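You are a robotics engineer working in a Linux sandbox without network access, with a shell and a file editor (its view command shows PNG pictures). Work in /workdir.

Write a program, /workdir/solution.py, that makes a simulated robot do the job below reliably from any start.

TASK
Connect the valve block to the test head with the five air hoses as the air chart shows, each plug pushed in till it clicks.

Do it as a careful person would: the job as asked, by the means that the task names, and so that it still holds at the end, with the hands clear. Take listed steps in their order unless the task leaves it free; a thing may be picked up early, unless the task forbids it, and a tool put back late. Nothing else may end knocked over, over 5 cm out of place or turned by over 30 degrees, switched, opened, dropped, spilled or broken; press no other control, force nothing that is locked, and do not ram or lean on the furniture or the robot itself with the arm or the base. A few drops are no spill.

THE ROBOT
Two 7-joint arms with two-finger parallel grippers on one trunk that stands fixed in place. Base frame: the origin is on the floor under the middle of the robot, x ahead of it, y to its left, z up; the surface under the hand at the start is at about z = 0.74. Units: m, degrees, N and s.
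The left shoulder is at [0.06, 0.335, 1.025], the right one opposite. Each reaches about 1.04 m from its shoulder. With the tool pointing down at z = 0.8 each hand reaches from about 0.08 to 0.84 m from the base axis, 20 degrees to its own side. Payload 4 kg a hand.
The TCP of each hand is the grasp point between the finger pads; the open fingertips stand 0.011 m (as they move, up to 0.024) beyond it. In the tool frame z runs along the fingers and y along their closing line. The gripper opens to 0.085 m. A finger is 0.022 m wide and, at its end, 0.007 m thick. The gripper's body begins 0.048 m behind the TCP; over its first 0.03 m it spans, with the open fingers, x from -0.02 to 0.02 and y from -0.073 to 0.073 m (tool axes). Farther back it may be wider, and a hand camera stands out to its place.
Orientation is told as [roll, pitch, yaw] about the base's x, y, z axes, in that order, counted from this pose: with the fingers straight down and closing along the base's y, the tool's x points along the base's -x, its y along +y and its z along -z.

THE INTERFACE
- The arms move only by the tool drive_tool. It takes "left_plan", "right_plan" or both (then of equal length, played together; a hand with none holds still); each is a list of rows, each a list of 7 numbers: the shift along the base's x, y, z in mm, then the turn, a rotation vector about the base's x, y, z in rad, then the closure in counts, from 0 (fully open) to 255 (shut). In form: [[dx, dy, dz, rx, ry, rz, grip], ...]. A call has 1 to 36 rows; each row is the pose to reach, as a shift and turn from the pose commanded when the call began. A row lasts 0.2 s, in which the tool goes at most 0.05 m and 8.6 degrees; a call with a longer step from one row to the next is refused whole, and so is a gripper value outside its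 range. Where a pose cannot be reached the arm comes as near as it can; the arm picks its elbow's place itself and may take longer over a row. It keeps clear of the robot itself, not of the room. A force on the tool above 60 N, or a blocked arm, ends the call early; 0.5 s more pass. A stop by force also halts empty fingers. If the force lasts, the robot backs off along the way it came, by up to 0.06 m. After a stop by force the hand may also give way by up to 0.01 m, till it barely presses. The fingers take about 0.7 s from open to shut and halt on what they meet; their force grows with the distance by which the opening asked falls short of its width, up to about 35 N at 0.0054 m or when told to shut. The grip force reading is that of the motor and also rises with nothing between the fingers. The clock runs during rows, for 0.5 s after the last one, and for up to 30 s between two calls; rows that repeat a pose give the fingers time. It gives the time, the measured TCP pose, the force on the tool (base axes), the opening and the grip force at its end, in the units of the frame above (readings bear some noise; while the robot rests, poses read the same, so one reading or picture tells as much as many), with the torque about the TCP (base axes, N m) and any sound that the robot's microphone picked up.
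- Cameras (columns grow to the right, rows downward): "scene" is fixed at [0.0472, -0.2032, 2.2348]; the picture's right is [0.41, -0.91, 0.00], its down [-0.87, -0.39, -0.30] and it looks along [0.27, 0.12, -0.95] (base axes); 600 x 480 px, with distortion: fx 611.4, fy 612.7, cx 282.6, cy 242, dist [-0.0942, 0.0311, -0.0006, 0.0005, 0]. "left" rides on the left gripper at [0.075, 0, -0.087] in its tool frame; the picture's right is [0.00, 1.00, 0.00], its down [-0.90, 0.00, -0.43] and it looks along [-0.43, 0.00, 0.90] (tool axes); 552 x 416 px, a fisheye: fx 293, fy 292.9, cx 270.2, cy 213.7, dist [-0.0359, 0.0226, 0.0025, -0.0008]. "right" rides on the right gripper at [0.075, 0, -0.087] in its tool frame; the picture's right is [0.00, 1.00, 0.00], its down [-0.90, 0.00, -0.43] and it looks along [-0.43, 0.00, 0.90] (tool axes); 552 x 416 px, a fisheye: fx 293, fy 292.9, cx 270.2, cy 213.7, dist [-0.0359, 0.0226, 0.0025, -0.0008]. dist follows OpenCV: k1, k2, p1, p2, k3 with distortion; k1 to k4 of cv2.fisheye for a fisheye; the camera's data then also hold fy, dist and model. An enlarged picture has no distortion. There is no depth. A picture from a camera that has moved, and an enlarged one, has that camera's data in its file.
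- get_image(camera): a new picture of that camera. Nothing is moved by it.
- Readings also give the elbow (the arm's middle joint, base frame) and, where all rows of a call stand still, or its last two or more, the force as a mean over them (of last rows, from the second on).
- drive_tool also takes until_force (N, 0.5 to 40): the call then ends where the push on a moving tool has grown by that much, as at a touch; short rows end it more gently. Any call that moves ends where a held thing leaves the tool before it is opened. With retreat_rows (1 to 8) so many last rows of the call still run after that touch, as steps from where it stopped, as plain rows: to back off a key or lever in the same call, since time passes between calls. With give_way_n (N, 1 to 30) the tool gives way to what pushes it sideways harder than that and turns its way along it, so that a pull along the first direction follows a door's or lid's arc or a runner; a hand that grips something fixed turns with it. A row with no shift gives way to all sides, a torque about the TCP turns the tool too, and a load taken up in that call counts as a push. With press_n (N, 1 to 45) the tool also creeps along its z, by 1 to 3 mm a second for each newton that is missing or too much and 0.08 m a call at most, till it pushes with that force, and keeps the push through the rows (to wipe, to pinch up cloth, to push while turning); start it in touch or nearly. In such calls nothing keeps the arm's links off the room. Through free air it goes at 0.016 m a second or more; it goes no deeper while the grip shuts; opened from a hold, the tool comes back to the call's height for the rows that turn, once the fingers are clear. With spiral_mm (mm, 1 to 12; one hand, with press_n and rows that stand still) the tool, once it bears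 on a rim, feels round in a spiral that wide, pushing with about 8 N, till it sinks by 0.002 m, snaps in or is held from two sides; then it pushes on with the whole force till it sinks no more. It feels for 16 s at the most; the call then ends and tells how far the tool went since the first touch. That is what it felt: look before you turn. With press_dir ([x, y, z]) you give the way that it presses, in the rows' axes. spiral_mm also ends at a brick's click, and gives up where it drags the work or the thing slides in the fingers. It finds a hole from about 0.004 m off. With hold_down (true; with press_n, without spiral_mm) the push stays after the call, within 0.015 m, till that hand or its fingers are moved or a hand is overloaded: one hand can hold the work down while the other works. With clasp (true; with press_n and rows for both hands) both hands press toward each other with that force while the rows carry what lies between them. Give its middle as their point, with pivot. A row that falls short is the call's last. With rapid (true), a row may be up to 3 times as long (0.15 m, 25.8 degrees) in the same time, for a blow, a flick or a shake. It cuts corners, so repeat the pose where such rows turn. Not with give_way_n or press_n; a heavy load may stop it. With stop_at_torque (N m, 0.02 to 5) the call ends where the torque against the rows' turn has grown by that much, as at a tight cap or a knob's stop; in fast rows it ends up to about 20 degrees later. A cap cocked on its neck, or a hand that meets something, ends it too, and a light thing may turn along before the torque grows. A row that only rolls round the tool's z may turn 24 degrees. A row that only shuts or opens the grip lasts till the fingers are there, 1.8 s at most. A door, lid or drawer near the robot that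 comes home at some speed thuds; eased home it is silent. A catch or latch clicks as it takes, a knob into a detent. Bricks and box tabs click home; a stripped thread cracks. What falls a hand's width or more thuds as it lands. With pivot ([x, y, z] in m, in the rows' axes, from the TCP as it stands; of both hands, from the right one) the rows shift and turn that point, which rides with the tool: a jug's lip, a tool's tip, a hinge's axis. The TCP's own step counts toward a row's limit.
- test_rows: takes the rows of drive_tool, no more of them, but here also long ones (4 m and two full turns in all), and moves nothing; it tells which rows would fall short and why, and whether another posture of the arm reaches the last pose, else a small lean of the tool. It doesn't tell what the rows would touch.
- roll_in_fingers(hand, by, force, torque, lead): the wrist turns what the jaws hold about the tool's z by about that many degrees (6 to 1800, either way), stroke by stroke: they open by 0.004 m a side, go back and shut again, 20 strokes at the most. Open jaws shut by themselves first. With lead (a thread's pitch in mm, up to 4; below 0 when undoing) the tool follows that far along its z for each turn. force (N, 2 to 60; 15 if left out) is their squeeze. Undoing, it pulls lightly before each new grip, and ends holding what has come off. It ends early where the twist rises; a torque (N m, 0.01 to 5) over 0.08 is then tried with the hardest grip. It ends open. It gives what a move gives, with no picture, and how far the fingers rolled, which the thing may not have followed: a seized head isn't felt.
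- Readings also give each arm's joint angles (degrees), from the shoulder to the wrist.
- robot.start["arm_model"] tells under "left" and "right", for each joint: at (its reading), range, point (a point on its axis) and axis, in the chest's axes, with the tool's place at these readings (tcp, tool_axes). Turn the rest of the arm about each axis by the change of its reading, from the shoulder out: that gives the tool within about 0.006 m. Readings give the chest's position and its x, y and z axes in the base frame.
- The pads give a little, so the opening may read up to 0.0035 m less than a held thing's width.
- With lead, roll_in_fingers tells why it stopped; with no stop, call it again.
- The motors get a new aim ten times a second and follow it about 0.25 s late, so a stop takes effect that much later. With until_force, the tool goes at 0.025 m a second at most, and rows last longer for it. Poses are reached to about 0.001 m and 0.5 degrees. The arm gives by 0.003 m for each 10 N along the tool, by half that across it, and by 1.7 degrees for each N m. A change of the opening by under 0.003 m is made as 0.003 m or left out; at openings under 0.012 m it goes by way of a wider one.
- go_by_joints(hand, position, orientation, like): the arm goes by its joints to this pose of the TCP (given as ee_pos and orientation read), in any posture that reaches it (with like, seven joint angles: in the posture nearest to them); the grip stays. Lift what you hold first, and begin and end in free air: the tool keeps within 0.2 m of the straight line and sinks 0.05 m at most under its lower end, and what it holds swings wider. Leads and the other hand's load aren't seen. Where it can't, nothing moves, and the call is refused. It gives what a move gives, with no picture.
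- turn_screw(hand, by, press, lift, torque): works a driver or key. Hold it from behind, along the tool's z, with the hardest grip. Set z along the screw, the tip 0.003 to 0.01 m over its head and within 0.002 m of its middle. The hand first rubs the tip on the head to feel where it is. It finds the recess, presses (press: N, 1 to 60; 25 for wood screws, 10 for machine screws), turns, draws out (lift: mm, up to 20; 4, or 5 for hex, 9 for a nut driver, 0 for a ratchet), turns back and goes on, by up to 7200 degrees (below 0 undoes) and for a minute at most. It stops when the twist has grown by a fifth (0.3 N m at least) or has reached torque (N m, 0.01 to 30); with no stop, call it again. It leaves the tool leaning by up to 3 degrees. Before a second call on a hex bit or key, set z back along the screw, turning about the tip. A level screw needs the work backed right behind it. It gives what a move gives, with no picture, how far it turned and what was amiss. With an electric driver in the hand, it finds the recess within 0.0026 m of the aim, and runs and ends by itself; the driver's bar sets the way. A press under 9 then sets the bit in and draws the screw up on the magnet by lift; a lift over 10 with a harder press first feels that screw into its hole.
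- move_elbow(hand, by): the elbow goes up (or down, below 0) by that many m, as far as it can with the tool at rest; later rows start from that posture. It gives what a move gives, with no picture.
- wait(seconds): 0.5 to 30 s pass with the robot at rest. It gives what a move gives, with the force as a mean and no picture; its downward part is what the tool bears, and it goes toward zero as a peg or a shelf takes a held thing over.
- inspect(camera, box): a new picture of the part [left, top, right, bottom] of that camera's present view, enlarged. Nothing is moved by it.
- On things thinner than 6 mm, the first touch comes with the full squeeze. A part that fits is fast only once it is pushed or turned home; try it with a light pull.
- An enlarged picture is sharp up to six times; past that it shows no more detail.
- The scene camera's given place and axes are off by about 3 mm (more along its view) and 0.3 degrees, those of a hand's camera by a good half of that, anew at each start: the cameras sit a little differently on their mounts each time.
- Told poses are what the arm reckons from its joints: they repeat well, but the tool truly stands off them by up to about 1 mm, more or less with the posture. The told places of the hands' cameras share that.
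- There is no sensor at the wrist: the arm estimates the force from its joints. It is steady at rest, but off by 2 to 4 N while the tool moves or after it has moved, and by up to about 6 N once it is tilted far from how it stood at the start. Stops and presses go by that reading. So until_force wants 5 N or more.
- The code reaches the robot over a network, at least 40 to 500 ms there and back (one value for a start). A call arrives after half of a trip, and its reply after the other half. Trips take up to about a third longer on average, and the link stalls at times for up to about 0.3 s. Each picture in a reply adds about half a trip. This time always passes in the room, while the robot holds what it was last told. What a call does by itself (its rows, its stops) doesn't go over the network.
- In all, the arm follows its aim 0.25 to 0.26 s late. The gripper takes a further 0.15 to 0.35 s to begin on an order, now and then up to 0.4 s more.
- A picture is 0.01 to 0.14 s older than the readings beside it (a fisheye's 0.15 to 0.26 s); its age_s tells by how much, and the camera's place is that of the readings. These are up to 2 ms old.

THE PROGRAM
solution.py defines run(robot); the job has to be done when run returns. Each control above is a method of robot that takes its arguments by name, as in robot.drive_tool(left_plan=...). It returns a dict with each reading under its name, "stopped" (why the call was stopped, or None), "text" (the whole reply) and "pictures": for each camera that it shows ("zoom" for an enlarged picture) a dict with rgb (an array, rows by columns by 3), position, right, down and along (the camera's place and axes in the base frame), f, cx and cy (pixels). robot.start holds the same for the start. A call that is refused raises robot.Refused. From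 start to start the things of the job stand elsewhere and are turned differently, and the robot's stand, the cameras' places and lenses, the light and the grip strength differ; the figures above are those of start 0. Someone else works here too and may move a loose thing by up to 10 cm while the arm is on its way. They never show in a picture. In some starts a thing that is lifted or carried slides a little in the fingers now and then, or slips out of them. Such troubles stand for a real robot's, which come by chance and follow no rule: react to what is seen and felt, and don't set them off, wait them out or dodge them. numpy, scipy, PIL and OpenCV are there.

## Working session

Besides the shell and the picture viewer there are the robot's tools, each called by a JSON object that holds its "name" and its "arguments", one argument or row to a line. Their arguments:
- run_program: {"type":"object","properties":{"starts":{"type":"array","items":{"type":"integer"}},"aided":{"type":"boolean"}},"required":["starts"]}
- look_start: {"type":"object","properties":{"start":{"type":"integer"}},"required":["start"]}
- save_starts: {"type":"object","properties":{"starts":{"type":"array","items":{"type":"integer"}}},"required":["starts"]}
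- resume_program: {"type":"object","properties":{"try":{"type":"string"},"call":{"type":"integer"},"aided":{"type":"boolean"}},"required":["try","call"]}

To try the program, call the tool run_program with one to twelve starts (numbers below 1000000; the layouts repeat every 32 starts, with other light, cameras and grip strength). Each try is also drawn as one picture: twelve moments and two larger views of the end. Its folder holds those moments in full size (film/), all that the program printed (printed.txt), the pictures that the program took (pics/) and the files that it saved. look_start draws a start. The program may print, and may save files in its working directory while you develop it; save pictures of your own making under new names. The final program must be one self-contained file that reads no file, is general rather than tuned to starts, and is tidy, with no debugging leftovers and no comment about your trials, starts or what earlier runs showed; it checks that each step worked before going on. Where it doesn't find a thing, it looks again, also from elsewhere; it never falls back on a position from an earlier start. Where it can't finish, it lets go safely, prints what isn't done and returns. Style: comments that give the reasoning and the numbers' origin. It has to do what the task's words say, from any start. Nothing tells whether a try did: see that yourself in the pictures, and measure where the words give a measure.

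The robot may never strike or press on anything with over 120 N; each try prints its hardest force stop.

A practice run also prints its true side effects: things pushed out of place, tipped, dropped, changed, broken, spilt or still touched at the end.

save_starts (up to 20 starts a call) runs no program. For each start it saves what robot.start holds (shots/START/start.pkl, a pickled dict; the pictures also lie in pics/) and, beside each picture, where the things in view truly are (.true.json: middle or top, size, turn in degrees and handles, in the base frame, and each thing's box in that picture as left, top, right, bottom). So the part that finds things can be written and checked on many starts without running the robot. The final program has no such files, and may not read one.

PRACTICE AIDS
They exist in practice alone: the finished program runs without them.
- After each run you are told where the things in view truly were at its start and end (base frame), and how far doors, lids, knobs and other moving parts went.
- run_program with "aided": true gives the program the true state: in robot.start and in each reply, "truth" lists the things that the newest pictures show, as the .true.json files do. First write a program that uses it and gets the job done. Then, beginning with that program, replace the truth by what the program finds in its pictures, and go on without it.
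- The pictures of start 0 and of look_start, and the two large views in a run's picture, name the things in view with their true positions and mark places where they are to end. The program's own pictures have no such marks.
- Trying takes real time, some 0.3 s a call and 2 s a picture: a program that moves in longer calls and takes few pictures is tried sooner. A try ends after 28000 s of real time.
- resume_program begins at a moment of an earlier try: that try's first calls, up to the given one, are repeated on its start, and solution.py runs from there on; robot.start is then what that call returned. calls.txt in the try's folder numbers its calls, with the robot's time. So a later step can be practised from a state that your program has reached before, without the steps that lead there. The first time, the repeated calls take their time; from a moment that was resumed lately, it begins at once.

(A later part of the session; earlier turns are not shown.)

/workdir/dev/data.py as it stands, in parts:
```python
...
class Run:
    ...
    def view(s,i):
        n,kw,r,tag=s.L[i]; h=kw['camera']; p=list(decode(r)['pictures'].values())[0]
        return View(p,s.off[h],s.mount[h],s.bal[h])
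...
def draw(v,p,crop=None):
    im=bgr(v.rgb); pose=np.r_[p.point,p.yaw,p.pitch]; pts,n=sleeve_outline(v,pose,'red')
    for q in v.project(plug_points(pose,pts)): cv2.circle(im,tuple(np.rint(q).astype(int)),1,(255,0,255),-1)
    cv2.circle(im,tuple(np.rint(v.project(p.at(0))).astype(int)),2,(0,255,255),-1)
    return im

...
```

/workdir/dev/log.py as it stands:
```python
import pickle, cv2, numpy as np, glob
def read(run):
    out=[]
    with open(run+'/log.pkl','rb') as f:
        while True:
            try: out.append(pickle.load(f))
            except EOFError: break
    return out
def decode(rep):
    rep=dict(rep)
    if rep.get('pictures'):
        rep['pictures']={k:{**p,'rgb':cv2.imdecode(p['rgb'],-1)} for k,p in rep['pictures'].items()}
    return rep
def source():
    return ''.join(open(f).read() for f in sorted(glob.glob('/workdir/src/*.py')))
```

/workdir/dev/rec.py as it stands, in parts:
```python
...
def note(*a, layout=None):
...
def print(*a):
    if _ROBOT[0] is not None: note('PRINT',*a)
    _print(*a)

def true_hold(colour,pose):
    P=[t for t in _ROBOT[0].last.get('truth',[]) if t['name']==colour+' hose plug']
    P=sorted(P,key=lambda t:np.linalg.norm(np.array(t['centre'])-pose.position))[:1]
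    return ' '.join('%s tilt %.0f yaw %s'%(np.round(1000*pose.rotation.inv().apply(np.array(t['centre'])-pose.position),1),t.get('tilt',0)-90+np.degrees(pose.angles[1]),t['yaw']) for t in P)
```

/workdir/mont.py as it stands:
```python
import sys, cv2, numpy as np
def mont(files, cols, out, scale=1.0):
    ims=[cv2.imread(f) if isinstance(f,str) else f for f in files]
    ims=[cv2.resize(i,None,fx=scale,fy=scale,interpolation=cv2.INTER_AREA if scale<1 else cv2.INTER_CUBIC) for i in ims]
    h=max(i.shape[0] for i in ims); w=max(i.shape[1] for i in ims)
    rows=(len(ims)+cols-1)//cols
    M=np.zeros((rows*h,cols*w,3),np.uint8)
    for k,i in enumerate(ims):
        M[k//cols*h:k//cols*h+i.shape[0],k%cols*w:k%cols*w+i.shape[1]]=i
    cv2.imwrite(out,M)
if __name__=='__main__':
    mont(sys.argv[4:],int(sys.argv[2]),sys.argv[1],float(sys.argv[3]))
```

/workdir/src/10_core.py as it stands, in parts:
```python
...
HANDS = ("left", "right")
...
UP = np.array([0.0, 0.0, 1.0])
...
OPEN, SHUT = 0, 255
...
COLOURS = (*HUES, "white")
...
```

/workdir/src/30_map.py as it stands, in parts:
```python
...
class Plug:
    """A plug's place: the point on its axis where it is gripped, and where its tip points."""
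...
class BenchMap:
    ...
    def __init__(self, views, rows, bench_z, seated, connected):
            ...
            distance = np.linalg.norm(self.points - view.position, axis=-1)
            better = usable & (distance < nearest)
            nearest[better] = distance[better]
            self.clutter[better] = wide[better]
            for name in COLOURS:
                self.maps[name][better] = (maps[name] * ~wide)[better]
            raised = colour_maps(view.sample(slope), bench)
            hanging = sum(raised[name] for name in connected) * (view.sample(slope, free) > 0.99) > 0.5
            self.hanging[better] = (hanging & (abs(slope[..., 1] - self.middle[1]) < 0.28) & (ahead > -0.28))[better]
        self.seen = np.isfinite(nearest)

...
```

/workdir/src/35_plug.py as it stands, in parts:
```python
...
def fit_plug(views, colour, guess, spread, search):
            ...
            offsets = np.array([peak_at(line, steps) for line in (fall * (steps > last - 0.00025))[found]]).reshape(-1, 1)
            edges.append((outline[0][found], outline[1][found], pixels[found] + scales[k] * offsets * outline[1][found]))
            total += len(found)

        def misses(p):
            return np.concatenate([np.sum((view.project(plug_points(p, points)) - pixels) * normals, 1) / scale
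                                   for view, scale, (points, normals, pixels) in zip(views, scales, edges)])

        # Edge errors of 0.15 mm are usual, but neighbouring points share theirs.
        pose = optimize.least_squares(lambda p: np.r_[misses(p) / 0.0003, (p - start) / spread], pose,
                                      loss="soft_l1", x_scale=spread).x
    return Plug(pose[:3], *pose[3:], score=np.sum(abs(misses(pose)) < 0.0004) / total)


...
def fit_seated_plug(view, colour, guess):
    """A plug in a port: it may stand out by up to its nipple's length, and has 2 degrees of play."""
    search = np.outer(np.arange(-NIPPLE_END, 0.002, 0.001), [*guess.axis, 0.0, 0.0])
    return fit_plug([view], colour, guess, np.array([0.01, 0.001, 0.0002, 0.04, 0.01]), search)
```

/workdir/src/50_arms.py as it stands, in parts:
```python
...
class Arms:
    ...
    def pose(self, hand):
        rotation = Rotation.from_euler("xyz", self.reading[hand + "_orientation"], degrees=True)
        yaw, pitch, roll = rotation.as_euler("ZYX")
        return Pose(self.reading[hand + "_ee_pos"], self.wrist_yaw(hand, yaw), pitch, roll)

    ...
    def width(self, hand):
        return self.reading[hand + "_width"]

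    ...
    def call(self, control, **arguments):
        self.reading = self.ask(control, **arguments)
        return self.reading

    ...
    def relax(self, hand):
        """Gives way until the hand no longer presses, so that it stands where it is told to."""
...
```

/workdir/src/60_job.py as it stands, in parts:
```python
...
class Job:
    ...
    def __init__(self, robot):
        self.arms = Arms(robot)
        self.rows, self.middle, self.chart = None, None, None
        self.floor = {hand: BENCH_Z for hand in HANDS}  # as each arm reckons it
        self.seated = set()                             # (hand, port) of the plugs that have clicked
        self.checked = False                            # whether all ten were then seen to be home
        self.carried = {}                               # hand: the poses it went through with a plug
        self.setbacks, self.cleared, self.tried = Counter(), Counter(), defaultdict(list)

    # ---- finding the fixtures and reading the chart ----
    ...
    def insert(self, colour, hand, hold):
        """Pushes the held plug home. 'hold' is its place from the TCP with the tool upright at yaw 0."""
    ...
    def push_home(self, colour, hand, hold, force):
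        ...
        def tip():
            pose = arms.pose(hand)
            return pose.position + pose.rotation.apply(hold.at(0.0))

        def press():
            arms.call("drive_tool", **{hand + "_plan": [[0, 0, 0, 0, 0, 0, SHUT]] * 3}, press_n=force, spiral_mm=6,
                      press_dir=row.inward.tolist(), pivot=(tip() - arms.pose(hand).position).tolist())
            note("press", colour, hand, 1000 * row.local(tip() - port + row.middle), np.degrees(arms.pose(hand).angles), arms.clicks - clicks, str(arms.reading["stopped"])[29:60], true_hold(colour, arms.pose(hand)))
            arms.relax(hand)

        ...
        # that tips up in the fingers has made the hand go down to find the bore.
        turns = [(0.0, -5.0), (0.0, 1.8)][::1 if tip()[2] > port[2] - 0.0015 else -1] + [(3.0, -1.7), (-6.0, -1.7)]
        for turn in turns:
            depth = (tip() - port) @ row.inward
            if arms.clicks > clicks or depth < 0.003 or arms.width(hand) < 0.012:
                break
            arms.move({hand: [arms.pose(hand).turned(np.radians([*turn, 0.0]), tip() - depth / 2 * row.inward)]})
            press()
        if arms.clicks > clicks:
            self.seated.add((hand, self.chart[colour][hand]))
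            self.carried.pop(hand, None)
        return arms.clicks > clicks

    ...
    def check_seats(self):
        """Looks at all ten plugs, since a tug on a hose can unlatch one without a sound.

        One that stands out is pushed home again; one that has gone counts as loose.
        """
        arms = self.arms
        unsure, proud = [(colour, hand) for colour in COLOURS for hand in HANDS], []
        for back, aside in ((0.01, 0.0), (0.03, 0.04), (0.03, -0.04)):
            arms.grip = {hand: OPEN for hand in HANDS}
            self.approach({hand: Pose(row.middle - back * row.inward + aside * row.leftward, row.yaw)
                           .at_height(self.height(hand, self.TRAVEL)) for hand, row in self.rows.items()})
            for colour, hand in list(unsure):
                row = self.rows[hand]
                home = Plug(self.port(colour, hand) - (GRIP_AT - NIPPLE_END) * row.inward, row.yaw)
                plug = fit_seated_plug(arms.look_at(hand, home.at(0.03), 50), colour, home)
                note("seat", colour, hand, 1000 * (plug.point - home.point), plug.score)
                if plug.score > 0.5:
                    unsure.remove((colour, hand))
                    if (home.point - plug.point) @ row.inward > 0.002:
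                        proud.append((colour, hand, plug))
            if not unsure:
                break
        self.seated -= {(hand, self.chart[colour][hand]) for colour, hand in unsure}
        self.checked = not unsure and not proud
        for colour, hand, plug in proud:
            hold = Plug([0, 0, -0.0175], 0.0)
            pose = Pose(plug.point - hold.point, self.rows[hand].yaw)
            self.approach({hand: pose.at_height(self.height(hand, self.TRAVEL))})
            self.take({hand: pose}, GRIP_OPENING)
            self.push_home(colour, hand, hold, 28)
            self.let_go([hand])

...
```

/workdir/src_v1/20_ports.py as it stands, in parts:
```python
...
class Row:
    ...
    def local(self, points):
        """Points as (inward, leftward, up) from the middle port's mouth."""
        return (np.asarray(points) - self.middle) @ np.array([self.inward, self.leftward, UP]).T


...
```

{"name": "run_program", "arguments": {
  "starts": [3,5,4],
  "aided": true
}}

```text
start 3: the program ran to its end; ended at 338 s after 147 calls; force stops 0; side effects: none; picture: runs/014_start3/film.png
truly, at the start (base frame, m): blue air hose middle [0.283, -0.124, 0.744]; blue hose plug middle [0.295, 0.16, 0.748], turned 177.0 degrees; blue hose plug middle [0.27, -0.409, 0.748], turned -3.0 degrees; red air hose middle [0.318, 0.018, 0.744]; red hose plug middle [0.306, 0.303, 0.748], turned -178.0 degrees; red hose plug middle [0.329, -0.267, 0.748], turned 2.0 degrees; green air hose middle [0.466, 0.009, 0.746]; green hose plug middle [0.463, 0.294, 0.748], turned 176.0 degrees; green hose plug middle [0.476, -0.275, 0.748], turned 2.0 degrees; yellow air hose middle [0.41, 0.051, 0.744]; yellow hose plug middle [0.429, 0.336,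 0.748], turned 176.0 degrees; yellow hose plug middle [0.391, -0.233, 0.748], turned -4.0 degrees; white air hose middle [0.466, -0.124, 0.744]; white hose plug middle [0.494, 0.159, 0.748], turned 174.0 degrees; white hose plug middle [0.442, -0.408, 0.748], turned -3.0 degrees; air chart middle [0.738, 0.245, 0.873], turned -71.0 degrees
truly, at the end (base frame, m): blue air hose middle [0.378, -0.012, 0.769]; blue hose plug middle [0.52, 0.08, 0.792], turned 90.0 degrees; blue hose plug middle [0.52, -0.108, 0.792], turned 90.0 degrees; red air hose middle [0.389, 0.004, 0.769]; red hose plug middle [0.52, 0.152, 0.792], turned 90.0 degrees; red hose plug middle [0.52, -0.144, 0.792], turned 90.0 degrees; green air hose middle [0.387, -0.078, 0.766]; green hose plug middle [0.52, 0.008, 0.792], turned 90.0 degrees; green hose plug middle [0.52, -0.18, 0.792], turned 90.0 degrees; yellow air hose middle [0.396, -0.054, 0.771]; yellow hose plug middle [0.52, 0.116, 0.792], turned 90.0 degrees; yellow hose plug middle [0.52, -0.216, 0.792], turned 90.0 degrees; white air hose middle [0.39, -0.095, 0.767]; white hose plug middle [0.52, 0.044, 0.792], turned 90.0 degrees; white hose plug middle [0.52, -0.252, 0.792], turned 90.0 degrees; air chart middle [0.738, 0.245, 0.873], turned -71.0 degrees
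All five hoses are connected as the chart shows.
cpu 15.6

start 5: the program ran to its end; ended at 343 s after 171 calls; force stops 0; side effects: none; picture: runs/014_start5/film.png
truly, at the start (base frame, m): blue air hose middle [0.275, 0.024, 0.744]; blue hose plug middle [0.298, 0.308, 0.748], turned 175.0 degrees; blue hose plug middle [0.251, -0.26, 0.748], turned -5.0 degrees; red air hose middle [0.345, -0.128, 0.744]; red hose plug middle [0.3, 0.154, 0.748], turned -171.0 degrees; red hose plug middle [0.39, -0.409, 0.748], turned 9.0 degrees; green air hose middle [0.429, 0.02, 0.745]; green hose plug middle [0.378, 0.3, 0.748], turned -171.0 degrees; green hose plug middle [0.474, -0.261, 0.748], turned 5.0 degrees; yellow air hose middle [0.445, 0.005, 0.746]; yellow hose plug middle [0.475, 0.287, 0.748], turned 180.0 degrees; yellow hose plug middle [0.387, -0.273, 0.748], turned -13.0 degrees; white air hose middle [0.435, -0.103, 0.745]; white hose plug middle [0.387, 0.169, 0.749], turned -154.0 degrees; white hose plug middle [0.426, -0.385, 0.748], turned 1.0 degrees; air chart middle [0.698, 0.331, 0.873], turned -76.0 degrees
truly, at the end (base frame, m): blue air hose middle [0.38, -0.036, 0.765]; blue hose plug middle [0.52, 0.08, 0.792], turned 90.0 degrees; blue hose plug middle [0.52, -0.108, 0.792], turned 90.0 degrees; red air hose middle [0.397, -0.023, 0.772]; red hose plug middle [0.52, 0.152, 0.792], turned 90.0 degrees; red hose plug middle [0.52, -0.144, 0.792], turned 90.0 degrees; green air hose middle [0.378, -0.083, 0.77]; green hose plug middle [0.52, 0.008, 0.792], turned 90.0 degrees; green hose plug middle [0.52, -0.18, 0.792], turned 90.0 degrees; yellow air hose middle [0.396, -0.048, 0.766]; yellow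 hose plug middle [0.52, 0.116, 0.792], turned 90.0 degrees; yellow hose plug middle [0.52, -0.216, 0.792], turned 90.0 degrees; white air hose middle [0.401, -0.081, 0.765]; white hose plug middle [0.52, 0.044, 0.792], turned 89.0 degrees; white hose plug middle [0.52, -0.252, 0.792], turned 90.0 degrees; air chart middle [0.698, 0.331, 0.873], turned -76.0 degrees
All five hoses are connected as the chart shows.
cpu 20.3

start 4: the program ran to its end; ended at 459 s after 184 calls; force stops 0; side effects: none; picture: runs/014_start4/film.png
truly, at the start (base frame, m): blue air hose middle [0.372, 0.007, 0.744]; blue hose plug middle [0.375, 0.291, 0.748], turned -179.0 degrees; blue hose plug middle [0.329, -0.272, 0.748], turned -20.0 degrees; red air hose middle [0.396, -0.111, 0.744]; red hose plug middle [0.403, 0.174, 0.748], turned 178.0 degrees; red hose plug middle [0.388, -0.396, 0.748], turned -2.0 degrees; green air hose middle [0.559, -0.012, 0.744]; green hose plug middle [0.546, 0.272, 0.748], turned -177.0 degrees; green hose plug middle [0.572, -0.297, 0.748], turned 3.0 degrees; yellow air hose middle [0.621, -0.151, 0.744]; yellow hose plug middle [0.608, 0.134, 0.748], turned -177.0 degrees; yellow hose plug middle [0.634, -0.435, 0.748], turned 3.0 degrees; white air hose middle [0.455, 0.019, 0.744]; white hose plug middle [0.473, 0.304, 0.748], turned 176.0 degrees; white hose plug middle [0.437, -0.265, 0.748], turned -4.0 degrees
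truly, at the end (base frame, m): blue air hose middle [0.478, -0.07, 0.767]; blue hose plug middle [0.62, 0.03, 0.792], turned 90.0 degrees; blue hose plug middle [0.62, -0.158, 0.792], turned 90.0 degrees; red air hose middle [0.492, -0.065, 0.774]; red hose plug middle [0.62, 0.102, 0.792], turned 90.0 degrees; red hose plug middle [0.62, -0.194, 0.792], turned 90.0 degrees; green air hose middle [0.482, -0.118, 0.765]; green hose plug middle [0.62, -0.042, 0.792], turned 90.0 degrees; green hose plug middle [0.62, -0.23, 0.792], turned 90.0 degrees; yellow air hose middle [0.501, -0.099, 0.765]; yellow hose plug middle [0.62, 0.066, 0.792], turned 90.0 degrees; yellow hose plug middle [0.62, -0.266, 0.792], turned 90.0 degrees; white air hose middle [0.492, -0.137, 0.77]; white hose plug middle [0.62, -0.006, 0.792], turned 89.0 degrees; white hose plug middle [0.62, -0.302, 0.792], turned 90.0 degrees; air chart middle [0.823, 0.208, 0.873], turned -72.0 degrees
All five hoses are connected as the chart shows.
cpu 21.2
```

```bash
cd /workdir; cat runs/014_start4/notes.txt | sed 's/it sank and bears again, or is//; s/ yaw 90.0//' | cut -c1-150; for s in 3 5; do echo; grep -v -e ' hold ' -e ' seat ' runs/014_start$s/notes.txt | sed 's/it sank and bears again, or is//; s/ yaw 90.0//' | cut -c1-150; done; grep -h ' seat ' runs/014_start[35]/notes.txt | cut -d' ' -f3- | paste - - 
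```

```text
[17] round green blocked [] buries []
[27] hold green left [  0.    0.  -17.3] [ 10.3   0.3 -16.9] tilt 1
[28] press green left [13.3 -0.4 -0.3] [-0.5  0.6  0. ] 1   [ 10.7   0.2 -17.1] tilt 1
[33] hold green right [  0.    0.  -18.1] [ 11.3   0.4 -16.9] tilt 0
[34] press green right [12.4  0.1 -0.7] [ 0.2  0.9 -0.1] 1 : it sank and bears again, or i [ 11.4  -0.1 -17. ] tilt 1
[39] round yellow blocked ['left'] buries []
[39] shift right c0.12 at [ 0.633 -0.428] yaw 270 by [-0.15  0.02] turn 0 o24
[50] round white blocked [] buries []
[60] hold white left [  0.    0.  -17.4] [ 10.4   0.7 -16.4] tilt 0
[61] press white left [ 8.6 -0.6  0.2] [-0.5 -0.4 -0.1] 0  [ 10.3   0.4 -17.4] tilt -0
[63] press white left [ 8.5 -0.6  2.6] [-0.6 -5.5  2.4] 0  [ 10.2   0.4 -17.7] tilt -4
[65] press white left [13.5 -0.3  2.7] [-1.6 -3.6  1. ] 1   [ 10.2   0.7 -18.6] tilt -5 yaw 89.0
[70] hold white right [  0.    0.  -17.5] [ 11.    0.1 -15.8] tilt 0
[71] press white right [12.9 -0.  -1. ] [ 0.1  0.6 -0.3] 1 : it sank and bears again, or i [ 10.9  -0.  -16. ] tilt 1
[76] round blue blocked [] buries []
[86] hold blue left [  0.    0.  -17.6] [ 10.8   0.1 -17.9] tilt 0
[87] press blue left [13.1 -0.4 -0.3] [-0.8  0.6  0.3] 1   [ 10.7   0.1 -17.4] tilt 1
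[92] hold blue right [  0.    0.  -17.7] [ 11.    0.2 -16.7] tilt 1
[93] press blue right [12.6 -0.  -0.6] [ 0.2  0.6 -0.1] 1 : it sank and bears again, or i [ 11.3  -0.  -16.6] tilt 1
[98] round yellow blocked ['left'] buries []
[98] shift left c0.19 at [ 0.56  -0.082] yaw 75 by [-0.045  0.02 ] turn 20 o17
[109] round yellow blocked ['left'] buries []
[109] shift left c0.07 at [0.572 0.095] yaw 57 by [-0.03  0.02] turn 20 o17
[120] round red blocked [] buries []
[130] hold red left [  0.    0.  -17.2] [ 11.4   0.9 -17.1] tilt 0
[131] press red left [12.5 -0.2 -0.4] [-0.3  0.8  0.2] 1   [ 11.    0.1 -17. ] tilt 1
[136] hold red right [  0.    0.  -17.5] [ 11.4  -0.2 -16.5] tilt 0
[137] press red right [12.5  0.4 -0.3] [ 0.3  0.5 -0. ] 1 : it sank and bears again, or i [ 11.3  -0.4 -16.7] tilt 1
[142] round yellow blocked ['left'] buries []
[142] shift left c0.08 at [0.532 0.065] yaw 81 by [-0.015 -0.   ] turn 20 o17
[153] round yellow blocked [] buries []
[163] hold yellow left [  0.    0.  -17.8] [ 11.1   0.5 -17.2] tilt 0 yaw 92.0
[164] press yellow left [12.7 -0.3 -0.1] [-0.4  0.6  0.2] 1   [ 11.    0.2 -17.8] tilt 1
[169] hold yellow right [  0.    0.  -17.5] [ 10.9  -0.2 -16.5] tilt 1 yaw 87.0
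[170] press yellow right [12.5  0.1 -0.7] [ 0.1  0.8 -0.2] 1 : it sank and bears again, or i [ 11.3  -0.2 -16.4] tilt 1
[174] seat red left [ 0.4 -0.3  0.4] 0.9457
[175] seat red right [1.  0.1 0.3] 0.9451
[176] seat yellow left [ 0.5 -0.2  0.4] 0.9451
[177] seat yellow right [0.9 0.3 0.4] 0.9451
[178] seat green left [0.7 0.2 0.2] 0.9341
[179] seat green right [0.2 0.1 2.2] 0.9341
[180] seat blue left [0.  0.1 1.6] 0.956
[181] seat blue right [1.  0.1 0.2] 0.9457
[182] seat white left [0.1 0.3 0. ] 0.9848
[183] seat white right [ 0.4 -0.2  0. ] 0.697
[184] PRINT All five hoses are connected as the chart shows.
[184] PRINT cpu 21.2

[17] round green blocked [] buries []
[28] press green left [12.7  0.1 -0.8] [-0.1  0.7  0.1] 1   [ 11.5  -0.5 -17.2] tilt 1
[34] press green right [13.7 -0.1 -0.4] [0.2 0.5 0. ] 1 : it sank and bears again, or i [  9.7  -0.1 -17. ] tilt 0
[39] round yellow blocked [] buries [('white', 'left')]
[39] clear white left c0.37 at [ 0.467 -0.125] yaw 79 by [-0.015  0.1  ] turn 0 o17
[50] round yellow blocked [] buries []
[61] press yellow left [12.9  0.2 -0.9] [0.  1.2 0.1] 1   [ 11.9  -0.6 -17.1] tilt 1
[67] press yellow right [13.4 -0.  -0.5] [0.2 0.8 0. ] 1 : it sank and bears again, or i [ 10.1  -0.2 -17. ] tilt 1
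[72] round white blocked [] buries []
[83] press white left [13.6 -0.1 -0.6] [-0.2  0.7  0.2] 1   [ 10.8  -0.4 -17.3] tilt 1
[89] press white right [13.9 -0.1 -0.2] [0.1 0.4 0. ] 1 : it sank and bears again, or i [  9.7  -0.2 -16.7] tilt 0
[94] round red blocked [] buries []
[105] press red left [14.3 -0.1 -0.7] [-0.2  0.6  0.5] 1   [ 10.7  -0.4 -16.5] tilt 1
[111] press red right [13.6  0.  -0.1] [ 0.2  0.6 -0.2] 1 : it sank and bears again, or i [  9.8  -0.3 -17. ] tilt 1
[116] round blue blocked [] buries []
[127] press blue left [13.5  0.1 -0.4] [0.  0.7 0.3] 1   [ 11.1  -0.5 -17.4] tilt 1
[133] press blue right [11.9 -0.2 -0.5] [ 0.2  0.7 -0.2] 1 : it sank and bears again, or i [ 11.4  -0.1 -17.4] tilt 1
[147] PRINT All five hoses are connected as the chart shows.
[147] PRINT cpu 15.6

[19] round blue blocked [] buries []
[30] press blue left [14.1 -0.2 -0.4] [-0.3  0.7  0.1] 1   [  9.9  -0.1 -16.7] tilt 1
[36] press blue right [12.3  0.5 -0.5] [ 0.2  0.4 -0.1] 1 : it sank and bears again, or i [ 11.5  -0.  -17.2] tilt 0
[41] round red blocked [] buries [('white', 'left')]
[41] clear white left c0.18 at [0.39  0.158] yaw 112 by [-0.03  0.02] turn 0 o24
[52] round red blocked [] buries []
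[63] press red left [13.6 -0.2 -0.6] [-0.7  0.7  0.4] 1   [ 10.2  -0.2 -16.9] tilt 1
[69] press red right [13.   0.5 -0.3] [ 0.2  0.4 -0.1] 1 : it sank and bears again, or i [ 10.9   0.1 -16.3] tilt 0
[74] round white blocked [] buries [('yellow', 'right'), ('green', 'right')]
[74] clear yellow right c0.04 at [ 0.389 -0.263] yaw 262 by [-0.045 -0.   ] turn 0 o24
[85] round white blocked [] buries [('green', 'right')]
[85] clear green right c0.09 at [ 0.473 -0.25 ] yaw 285 by [-0.075 -0.04 ] turn 0 o24
[96] round white blocked [] buries []
[107] press white left [13.8 -0.1 -0.2] [-0.5  0.4 -0.2] 1   [ 10.2  -0.3 -17.1] tilt 0
[113] press white right [14.   0.5 -0.3] [ 0.1  0.4 -0.3] 1 : it sank and bears again, or i [ 10.   -0.  -16.7] tilt 0
[118] round yellow blocked [] buries []
[129] press yellow left [13.6 -0.1 -0.8] [-0.4  0.8  0. ] 1   [ 10.3  -0.2 -16.8] tilt 1
[135] press yellow right [13.4  0.7 -0.6] [ 0.2  0.6 -0.2] 1 : it sank and bears again, or i [ 10.6  -0.2 -16. ] tilt 1
[140] round green blocked [] buries []
[151] press green left [14.5 -0.2  0.2] [-0.6  0.6  0.1] 1   [  9.6  -0.2 -18.1] tilt -0
[157] press green right [12.8  0.5  0. ] [ 0.1  0.5 -0.2] 1 : it sank and bears again, or i [ 11.1   0.  -16.9] tilt 0
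[171] PRINT All five hoses are connected as the chart shows.
[171] PRINT cpu 20.3
red left [ 1.2 -0.4  0.1] 0.9457	red right [ 0.8 -0.2  0.5] 0.9451
yellow left [ 1.2 -0.5  0.3] 0.9341	yellow right [ 0.9 -0.   0.5] 0.9341
green left [1.  0.  0.1] 0.9451	green right [ 0.  -0.2  2.6] 0.967
blue left [ 0.7 -0.1  1.6] 0.956	blue right [ 0.8 -0.1  0.4] 0.9239
white left [ 0.6 -0.1  0.1] 1	white right [0.2 0.  0.4] 0.7424
red left [ 0.7 -0.4  0.2] 0.9457	red right [0.9 0.2 0.7] 0.9341
yellow left [ 0.6 -0.4  0.9] 0.9451	yellow right [0.7 0.5 1.2] 0.9451
green left [ 0.7 -0.2  0.3] 0.9231	green right [0.1 0.4 2.9] 0.978
blue left [ 0.  -0.3  1.9] 0.956	blue right [1.  0.4 0.4] 0.9239
white left [0.2 0.2 0.1] 1	white right [0.2 0.4 0.5] 0.9091
```

```bash
cd /workdir && python3 - <<'E'
import sys; sys.path.insert(0,'dev')
from log import *
L=read('runs/014_start4')
for i in range(59,68):
    r=L[i][2]
    if L[i][0]!='drive_tool': continue
    t=[t for t in r.get('truth',[]) if t['name']=='white hose plug' and t['centre'][1]>-0.1]
    print(i,r['time'],r['left_ee_pos'],r['left_orientation'],r['left_force'],r.get('left_mean force'),r['left_finger_force'],r['stopped'],{k:v for k,v in r.items() if 'went' in k or 'reach' in k},r['left_joint angles'],[(x['centre'],x['tilt']) for x in t])
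E
cat t8.py; python3 mont.py view/m.png 3 0.6 runs/014_start4/map_*.png
```

```text
59 141.9 [0.5804, -0.0056, 0.8093] [-0.1, -0.8, -0.3] [0.9, 0.5, -1.3] None 34.6 None {} [16.7, 59.9, -38.0, 64.1, 36.0, 66.2, 126.4] [([0.591, -0.005, 0.793], 91)]
61 160.8 [0.6046, -0.0063, 0.8093] [-0.1, -0.4, -0.5] [-2.0, 0.4, -2.7] [-6.38, 1.97, -1.13] 34.9 None {'the left tool went since the first touch': [0.0047, 0.0, 0.0004]} [17.3, 62.5, -37.5, 57.1, 35.3, 69.8, 130.2] [([0.615, -0.006, 0.792], 90)]
62 162.1 [0.6033, -0.006, 0.8071] [0.0, -5.0, -0.5] [-1.6, -0.3, -2.0] None 34.7 None {} [17.6, 59.7, -35.9, 64.1, 38.1, 62.9, 125.8] [([0.615, -0.006, 0.791], 94)]
63 179.3 [0.6031, -0.007, 0.8086] [2.4, -5.5, -0.6] [-2.8, 3.9, -2.2] [-7.29, 1.29, -0.4] 34.6 None {'the left tool went since the first touch': [-0.0001, -0.0009, 0.0015]} [19.7, 59.8, -34.3, 62.5, 38.5, 65.0, 125.0] [([0.615, -0.006, 0.792], 91)]
64 180.6 [0.6035, -0.0068, 0.8097] [2.2, -3.5, -0.5] [-3.5, 3.6, -1.5] None 34.8 None {} [19.4, 60.9, -35.1, 59.7, 37.3, 67.7, 127.0] [([0.615, -0.006, 0.792], 89)]
65 189.0 [0.6086, -0.0057, 0.8099] [1.0, -3.6, -1.6] [-0.7, 0.9, -1.9] [-7.75, 2.69, -1.96] 34.5 stopped in row 3 (left hand): it sank and bears again, or is held from two sides; the commanded pose is now the measured one {'the left tool went since the first touch': [0.0051, 0.0011, 0.0001]} [18.3, 61.0, -35.7, 59.9, 37.0, 66.7, 129.0] [([0.62, -0.005, 0.792], 89)]
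66 190.4 [0.609, -0.0056, 0.8093] [1.0, -3.6, -1.6] [1.0, 0.9, -1.4] [0.64, 0.97, -1.56] 0.1 None {} [18.3, 61.1, -35.7, 59.8, 37.0, 66.7, 129.0] [([0.62, -0.005, 0.792], 89)]
67 192.0 [0.609, -0.006, 0.8906] [0.9, -3.6, -1.7] [0.8, -1.0, -1.4] None 0.0 None {} [18.6, 56.1, -37.3, 54.3, 34.4, 76.1, 132.0] [([0.62, -0.005, 0.792], 89)]
exec(open('dev/data.py').read())
rng=np.random.default_rng(0); ims=[]; E=[]
np.set_printoptions(precision=2)
for d in COLL:
    R=Run(d); T=R.truth()
    for c in COLOURS:
        for h,t in zip(HANDS,true_plugs(T,c)):
            v=R.tagged(f'plug {c} {h} 0')[0]
            g=Plug([*(t.point[:2]+rng.uniform(-.006,.006,2)),0.748],t.yaw+rng.uniform(-.15,.15))
            p=fit_lying_plug([v],c,g)
            e=(p.point-t.point)*1000; e=np.array([e@t.axis,e@heading(t.yaw+np.pi/2),e[2],np.degrees(p.yaw-t.yaw),np.degrees(p.pitch),p.score]); E.append(e)
            if abs(e[:2]).max()>1.8 or abs(e[3])>2.5 or e[5]<0.7:
                print(d[-7:],c,h,e,t.raw.get('tilt')); ims+=[draw(v,p)[100:500,126:426]]
X=np.array(E).reshape(-1,5,2,6)
for i,c in enumerate(COLOURS): print(c,X[:,i].mean((0,1)),X[:,i].std((0,1)))
if ims: mont(ims[:18],6,'view/a.png',1.0)
ims=[]
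for d,h in ((COLL[5],'left'),(COLL[1],'left'),(COLL[2],'left'),(COLL[7],'left')):
    R=Run(d); t=dict(zip(HANDS,true_plugs(R.truth(),'white')))[h]; v=R.tagged(f'plug white {h} 0')[0]
    p=fit_lying_plug([v],'white',t); im=draw(v,p); m=paint(v,'white'); m=cv2.cvtColor(np.clip((m-80)*3,0,255).astype(np.uint8),cv2.COLOR_GRAY2BGR)
    ims+=[im[130:430,176:376],m[130:430,176:376]]
mont(ims,8,'view/a.png',1.2)
```

View /workdir/view/m.png

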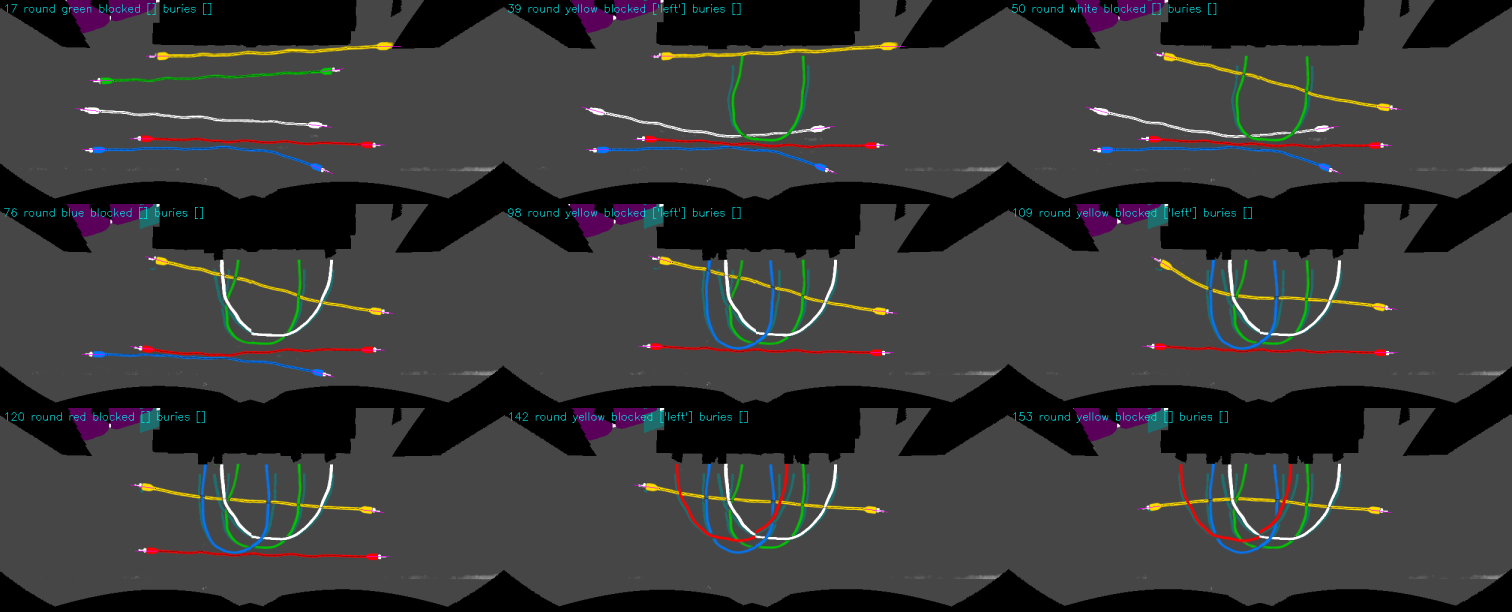

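```bash
cd /workdir && python3 - <<'E'
def sub(f,a,b):
    s=open(f).read(); assert s.count(a)==1,(f,a,s.count(a)); open(f,'w').write(s.replace(a,b))
f='src/60_job.py'
s=open(f).read(); i=s.index('        def press():'); j=s.index('        if arms.clicks > clicks:\n            self.seated')
s=s[:i]+'''        def press(turn, shares, **options):
            rows = [[0, 0, 0, *np.radians(share * turn).tolist(), SHUT] for share in shares]
            arms.call("drive_tool", **{hand + "_plan": rows}, press_n=force, press_dir=row.inward.tolist(),
                      pivot=(tip() - 0.004 * row.inward - arms.pose(hand).position).tolist(), **options)
            note("press", colour, hand, 1000 * row.local(tip() - port + row.middle), np.degrees(arms.pose(hand).angles), arms.clicks - clicks, str(arms.reading["stopped"])[-60:-50], true_hold(colour, arms.pose(hand)))

        press(np.zeros(3), [0, 0, 0], spiral_mm=6)
        # A nipple that is cocked by over 2 degrees jams half way in; rocking it under the push frees it.
        for pitch, yaw in ((-3, 0), (-3, 0), (6, 0), (3, 0), (-4, 3), (0, -6)):
            if arms.clicks > clicks or (tip() - port) @ row.inward < 0.003 or arms.width(hand) < 0.012:
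                break
            press(pitch * row.leftward + yaw * UP, [0, 0, 0, 1 / 3, 2 / 3, 1, 1, 1])
        arms.relax(hand)
'''+s[j:]
open(f,'w').write(s)
sub(f,'''            if not unsure:
                break
''','''            if not unsure:
                break
        # The plugs of a row share most of their error; one by one they scatter by 0.5 mm.
        proud = []
        for (colour, hand), (plug, depth) in found.items():
            usual = np.median([other for (_, side), (_, other) in found.items() if side == hand])
            if depth < max(usual - 0.0014, -0.002) - 0.0005 * self.pressed[colour, hand]:
                proud.append((colour, hand, plug))
''')
sub(f,'''                    if (home.point - plug.point) @ row.inward > 0.002:
                        proud.append((colour, hand, plug))
''','''                    found[colour, hand] = plug, (plug.point - home.point) @ row.inward
''')
sub(f,"unsure, proud = [(colour, hand) for colour in COLOURS for hand in HANDS], []","unsure, found = [(colour, hand) for colour in COLOURS for hand in HANDS], {}")
sub(f,'''        for colour, hand, plug in proud:
''','''        for colour, hand, plug in proud:
            self.pressed[colour, hand] += 1
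''')
sub(f,"        self.setbacks, self.cleared, self.tried = Counter(), Counter(), defaultdict(list)\n","        self.setbacks, self.cleared, self.pressed = Counter(), Counter(), Counter()\n        self.tried = defaultdict(list)\n")
sub('src/30_map.py',"(hanging & (abs(slope[..., 1] - self.middle[1]) < 0.28) & (ahead > -0.28))[better]","(hanging & (abs(slope[..., 1] - self.middle[1]) < 0.28) & (abs(ahead + 0.15) < 0.13))[better]")
sub('src/35_plug.py','''        pose = optimize.least_squares(lambda p: np.r_[misses(p) / 0.0003, (p - start) / spread], pose,
                                      loss="soft_l1", x_scale=spread).x
''','''        pose = optimize.least_squares(lambda p: np.r_[np.arcsinh(misses(p) / 0.0003), (p - start) / spread], pose,
                                      x_scale=spread).x
''')
sub('src/35_plug.py',"# Edge errors of 0.15 mm are usual, but neighbouring points share theirs.","# Edge errors of 0.15 mm are usual, but neighbouring points share theirs; stray edges count less.")
E
python3 t8.py
cat > t12.py <<'E'
exec(open('dev/data.py').read())
import re
for d in sys.argv[1:]:
    R=Run(d); out=[]
    for l in open(d+'/notes.txt'):
        if ' seat ' not in l: continue
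        i=int(re.match(r'\[(\d+)\]',l).group(1)); c,h=l.split()[2:4]; v=R.view(i)
        t=min([t for t in R.L[i][2]['truth'] if t['name']==c+' hose plug'],key=lambda t:np.linalg.norm(np.array(t['centre'])-v.tcp))
        home=Plug(np.array(t['centre'])-[0.0107,0,0],0)
        p=fit_seated_plug(v,c,home); q=fit_seated_plug(v,c,Plug(home.point+[0.004,0,0],0))
        out.append('%s %.1f/%.1f z%.1f s%.2f'%(c[0]+h[0],1000*(p.point-home.point)[0],1000*(q.point-home.point)[0],1000*(p.point-home.point)[2],p.score))
        cv2.imwrite('view/s_%s_%s.png'%(c,h),draw(v,p))
    print(*out,sep=' | ')
E
python3 t12.py runs/014_start{3,5,4}; python3 mont.py view/m.png 5 0.55 view/s_*_left.png view/s_*_right.png
```

```text
_start0 white left [ 0.48  1.25 -0.76 -3.98 -0.07  0.97] 92
_start0 white right [ 0.87 -1.08 -0.86  3.78 -0.07  1.  ] 92
start17 green left [-0.85  1.8  -0.35 -0.1   0.43  0.96] 90
start18 yellow left [-0.41  1.2  -3.3  -4.43 -0.72  0.79] 86
red [-0.31  0.21 -0.3  -0.09  0.53  0.94] [0.6  0.77 0.23 0.34 0.17 0.04]
yellow [-0.25  0.25 -0.48 -0.47  0.4   0.91] [0.57 0.73 0.8  1.29 0.35 0.06]
green [-0.29  0.16 -0.48 -0.49  0.46  0.93] [0.56 0.9  0.39 0.55 0.12 0.05]
blue [-0.06  0.18 -0.26 -0.05  0.33  0.95] [0.51 0.67 0.23 0.45 0.2  0.03]
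white [-0.06  0.2  -0.06 -0.09 -0.08  0.94] [0.62 0.78 0.32 1.45 0.04 0.06]
rl -0.4/-0.4 z0.1 s0.95 | rr 0.9/0.9 z0.2 s0.93 | yl -0.2/-0.2 z0.1 s0.93 | yr 0.8/0.8 z0.2 s0.93 | gl 0.2/0.2 z0.1 s0.95 | gr 0.8/0.8 z0.3 s0.92 | bl -0.1/-0.1 z0.3 s0.90 | br 1.0/1.0 z0.2 s0.92 | wl -0.4/-0.4 z0.0 s0.98 | wr 0.1/0.1 z0.1 s0.74
rl 0.3/0.3 z0.1 s0.95 | rr 0.4/0.4 z0.2 s0.93 | yl 0.3/0.3 z0.2 s0.93 | yr 0.3/0.3 z0.2 s0.91 | gl 0.0/0.0 z0.1 s0.92 | gr 0.4/0.4 z0.3 s0.95 | bl 0.1/0.1 z0.3 s0.92 | br 0.4/0.4 z0.1 s0.92 | wl -0.4/-0.4 z0.1 s1.00 | wr -0.5/-0.5 z0.2 s0.92
rl 0.4/0.4 z0.2 s0.92 | rr 0.4/0.4 z0.1 s0.96 | yl 0.4/0.4 z0.2 s0.93 | yr 0.4/0.4 z0.1 s0.95 | gl 0.2/0.2 z0.1 s0.93 | gr 0.3/0.3 z0.3 s0.91 | bl 0.2/0.2 z0.3 s0.92 | br 0.4/0.4 z0.1 s0.95 | wl -0.4/-0.4 z0.0 s0.98 | wr -0.0/-0.0 z-0.0 s0.68
```

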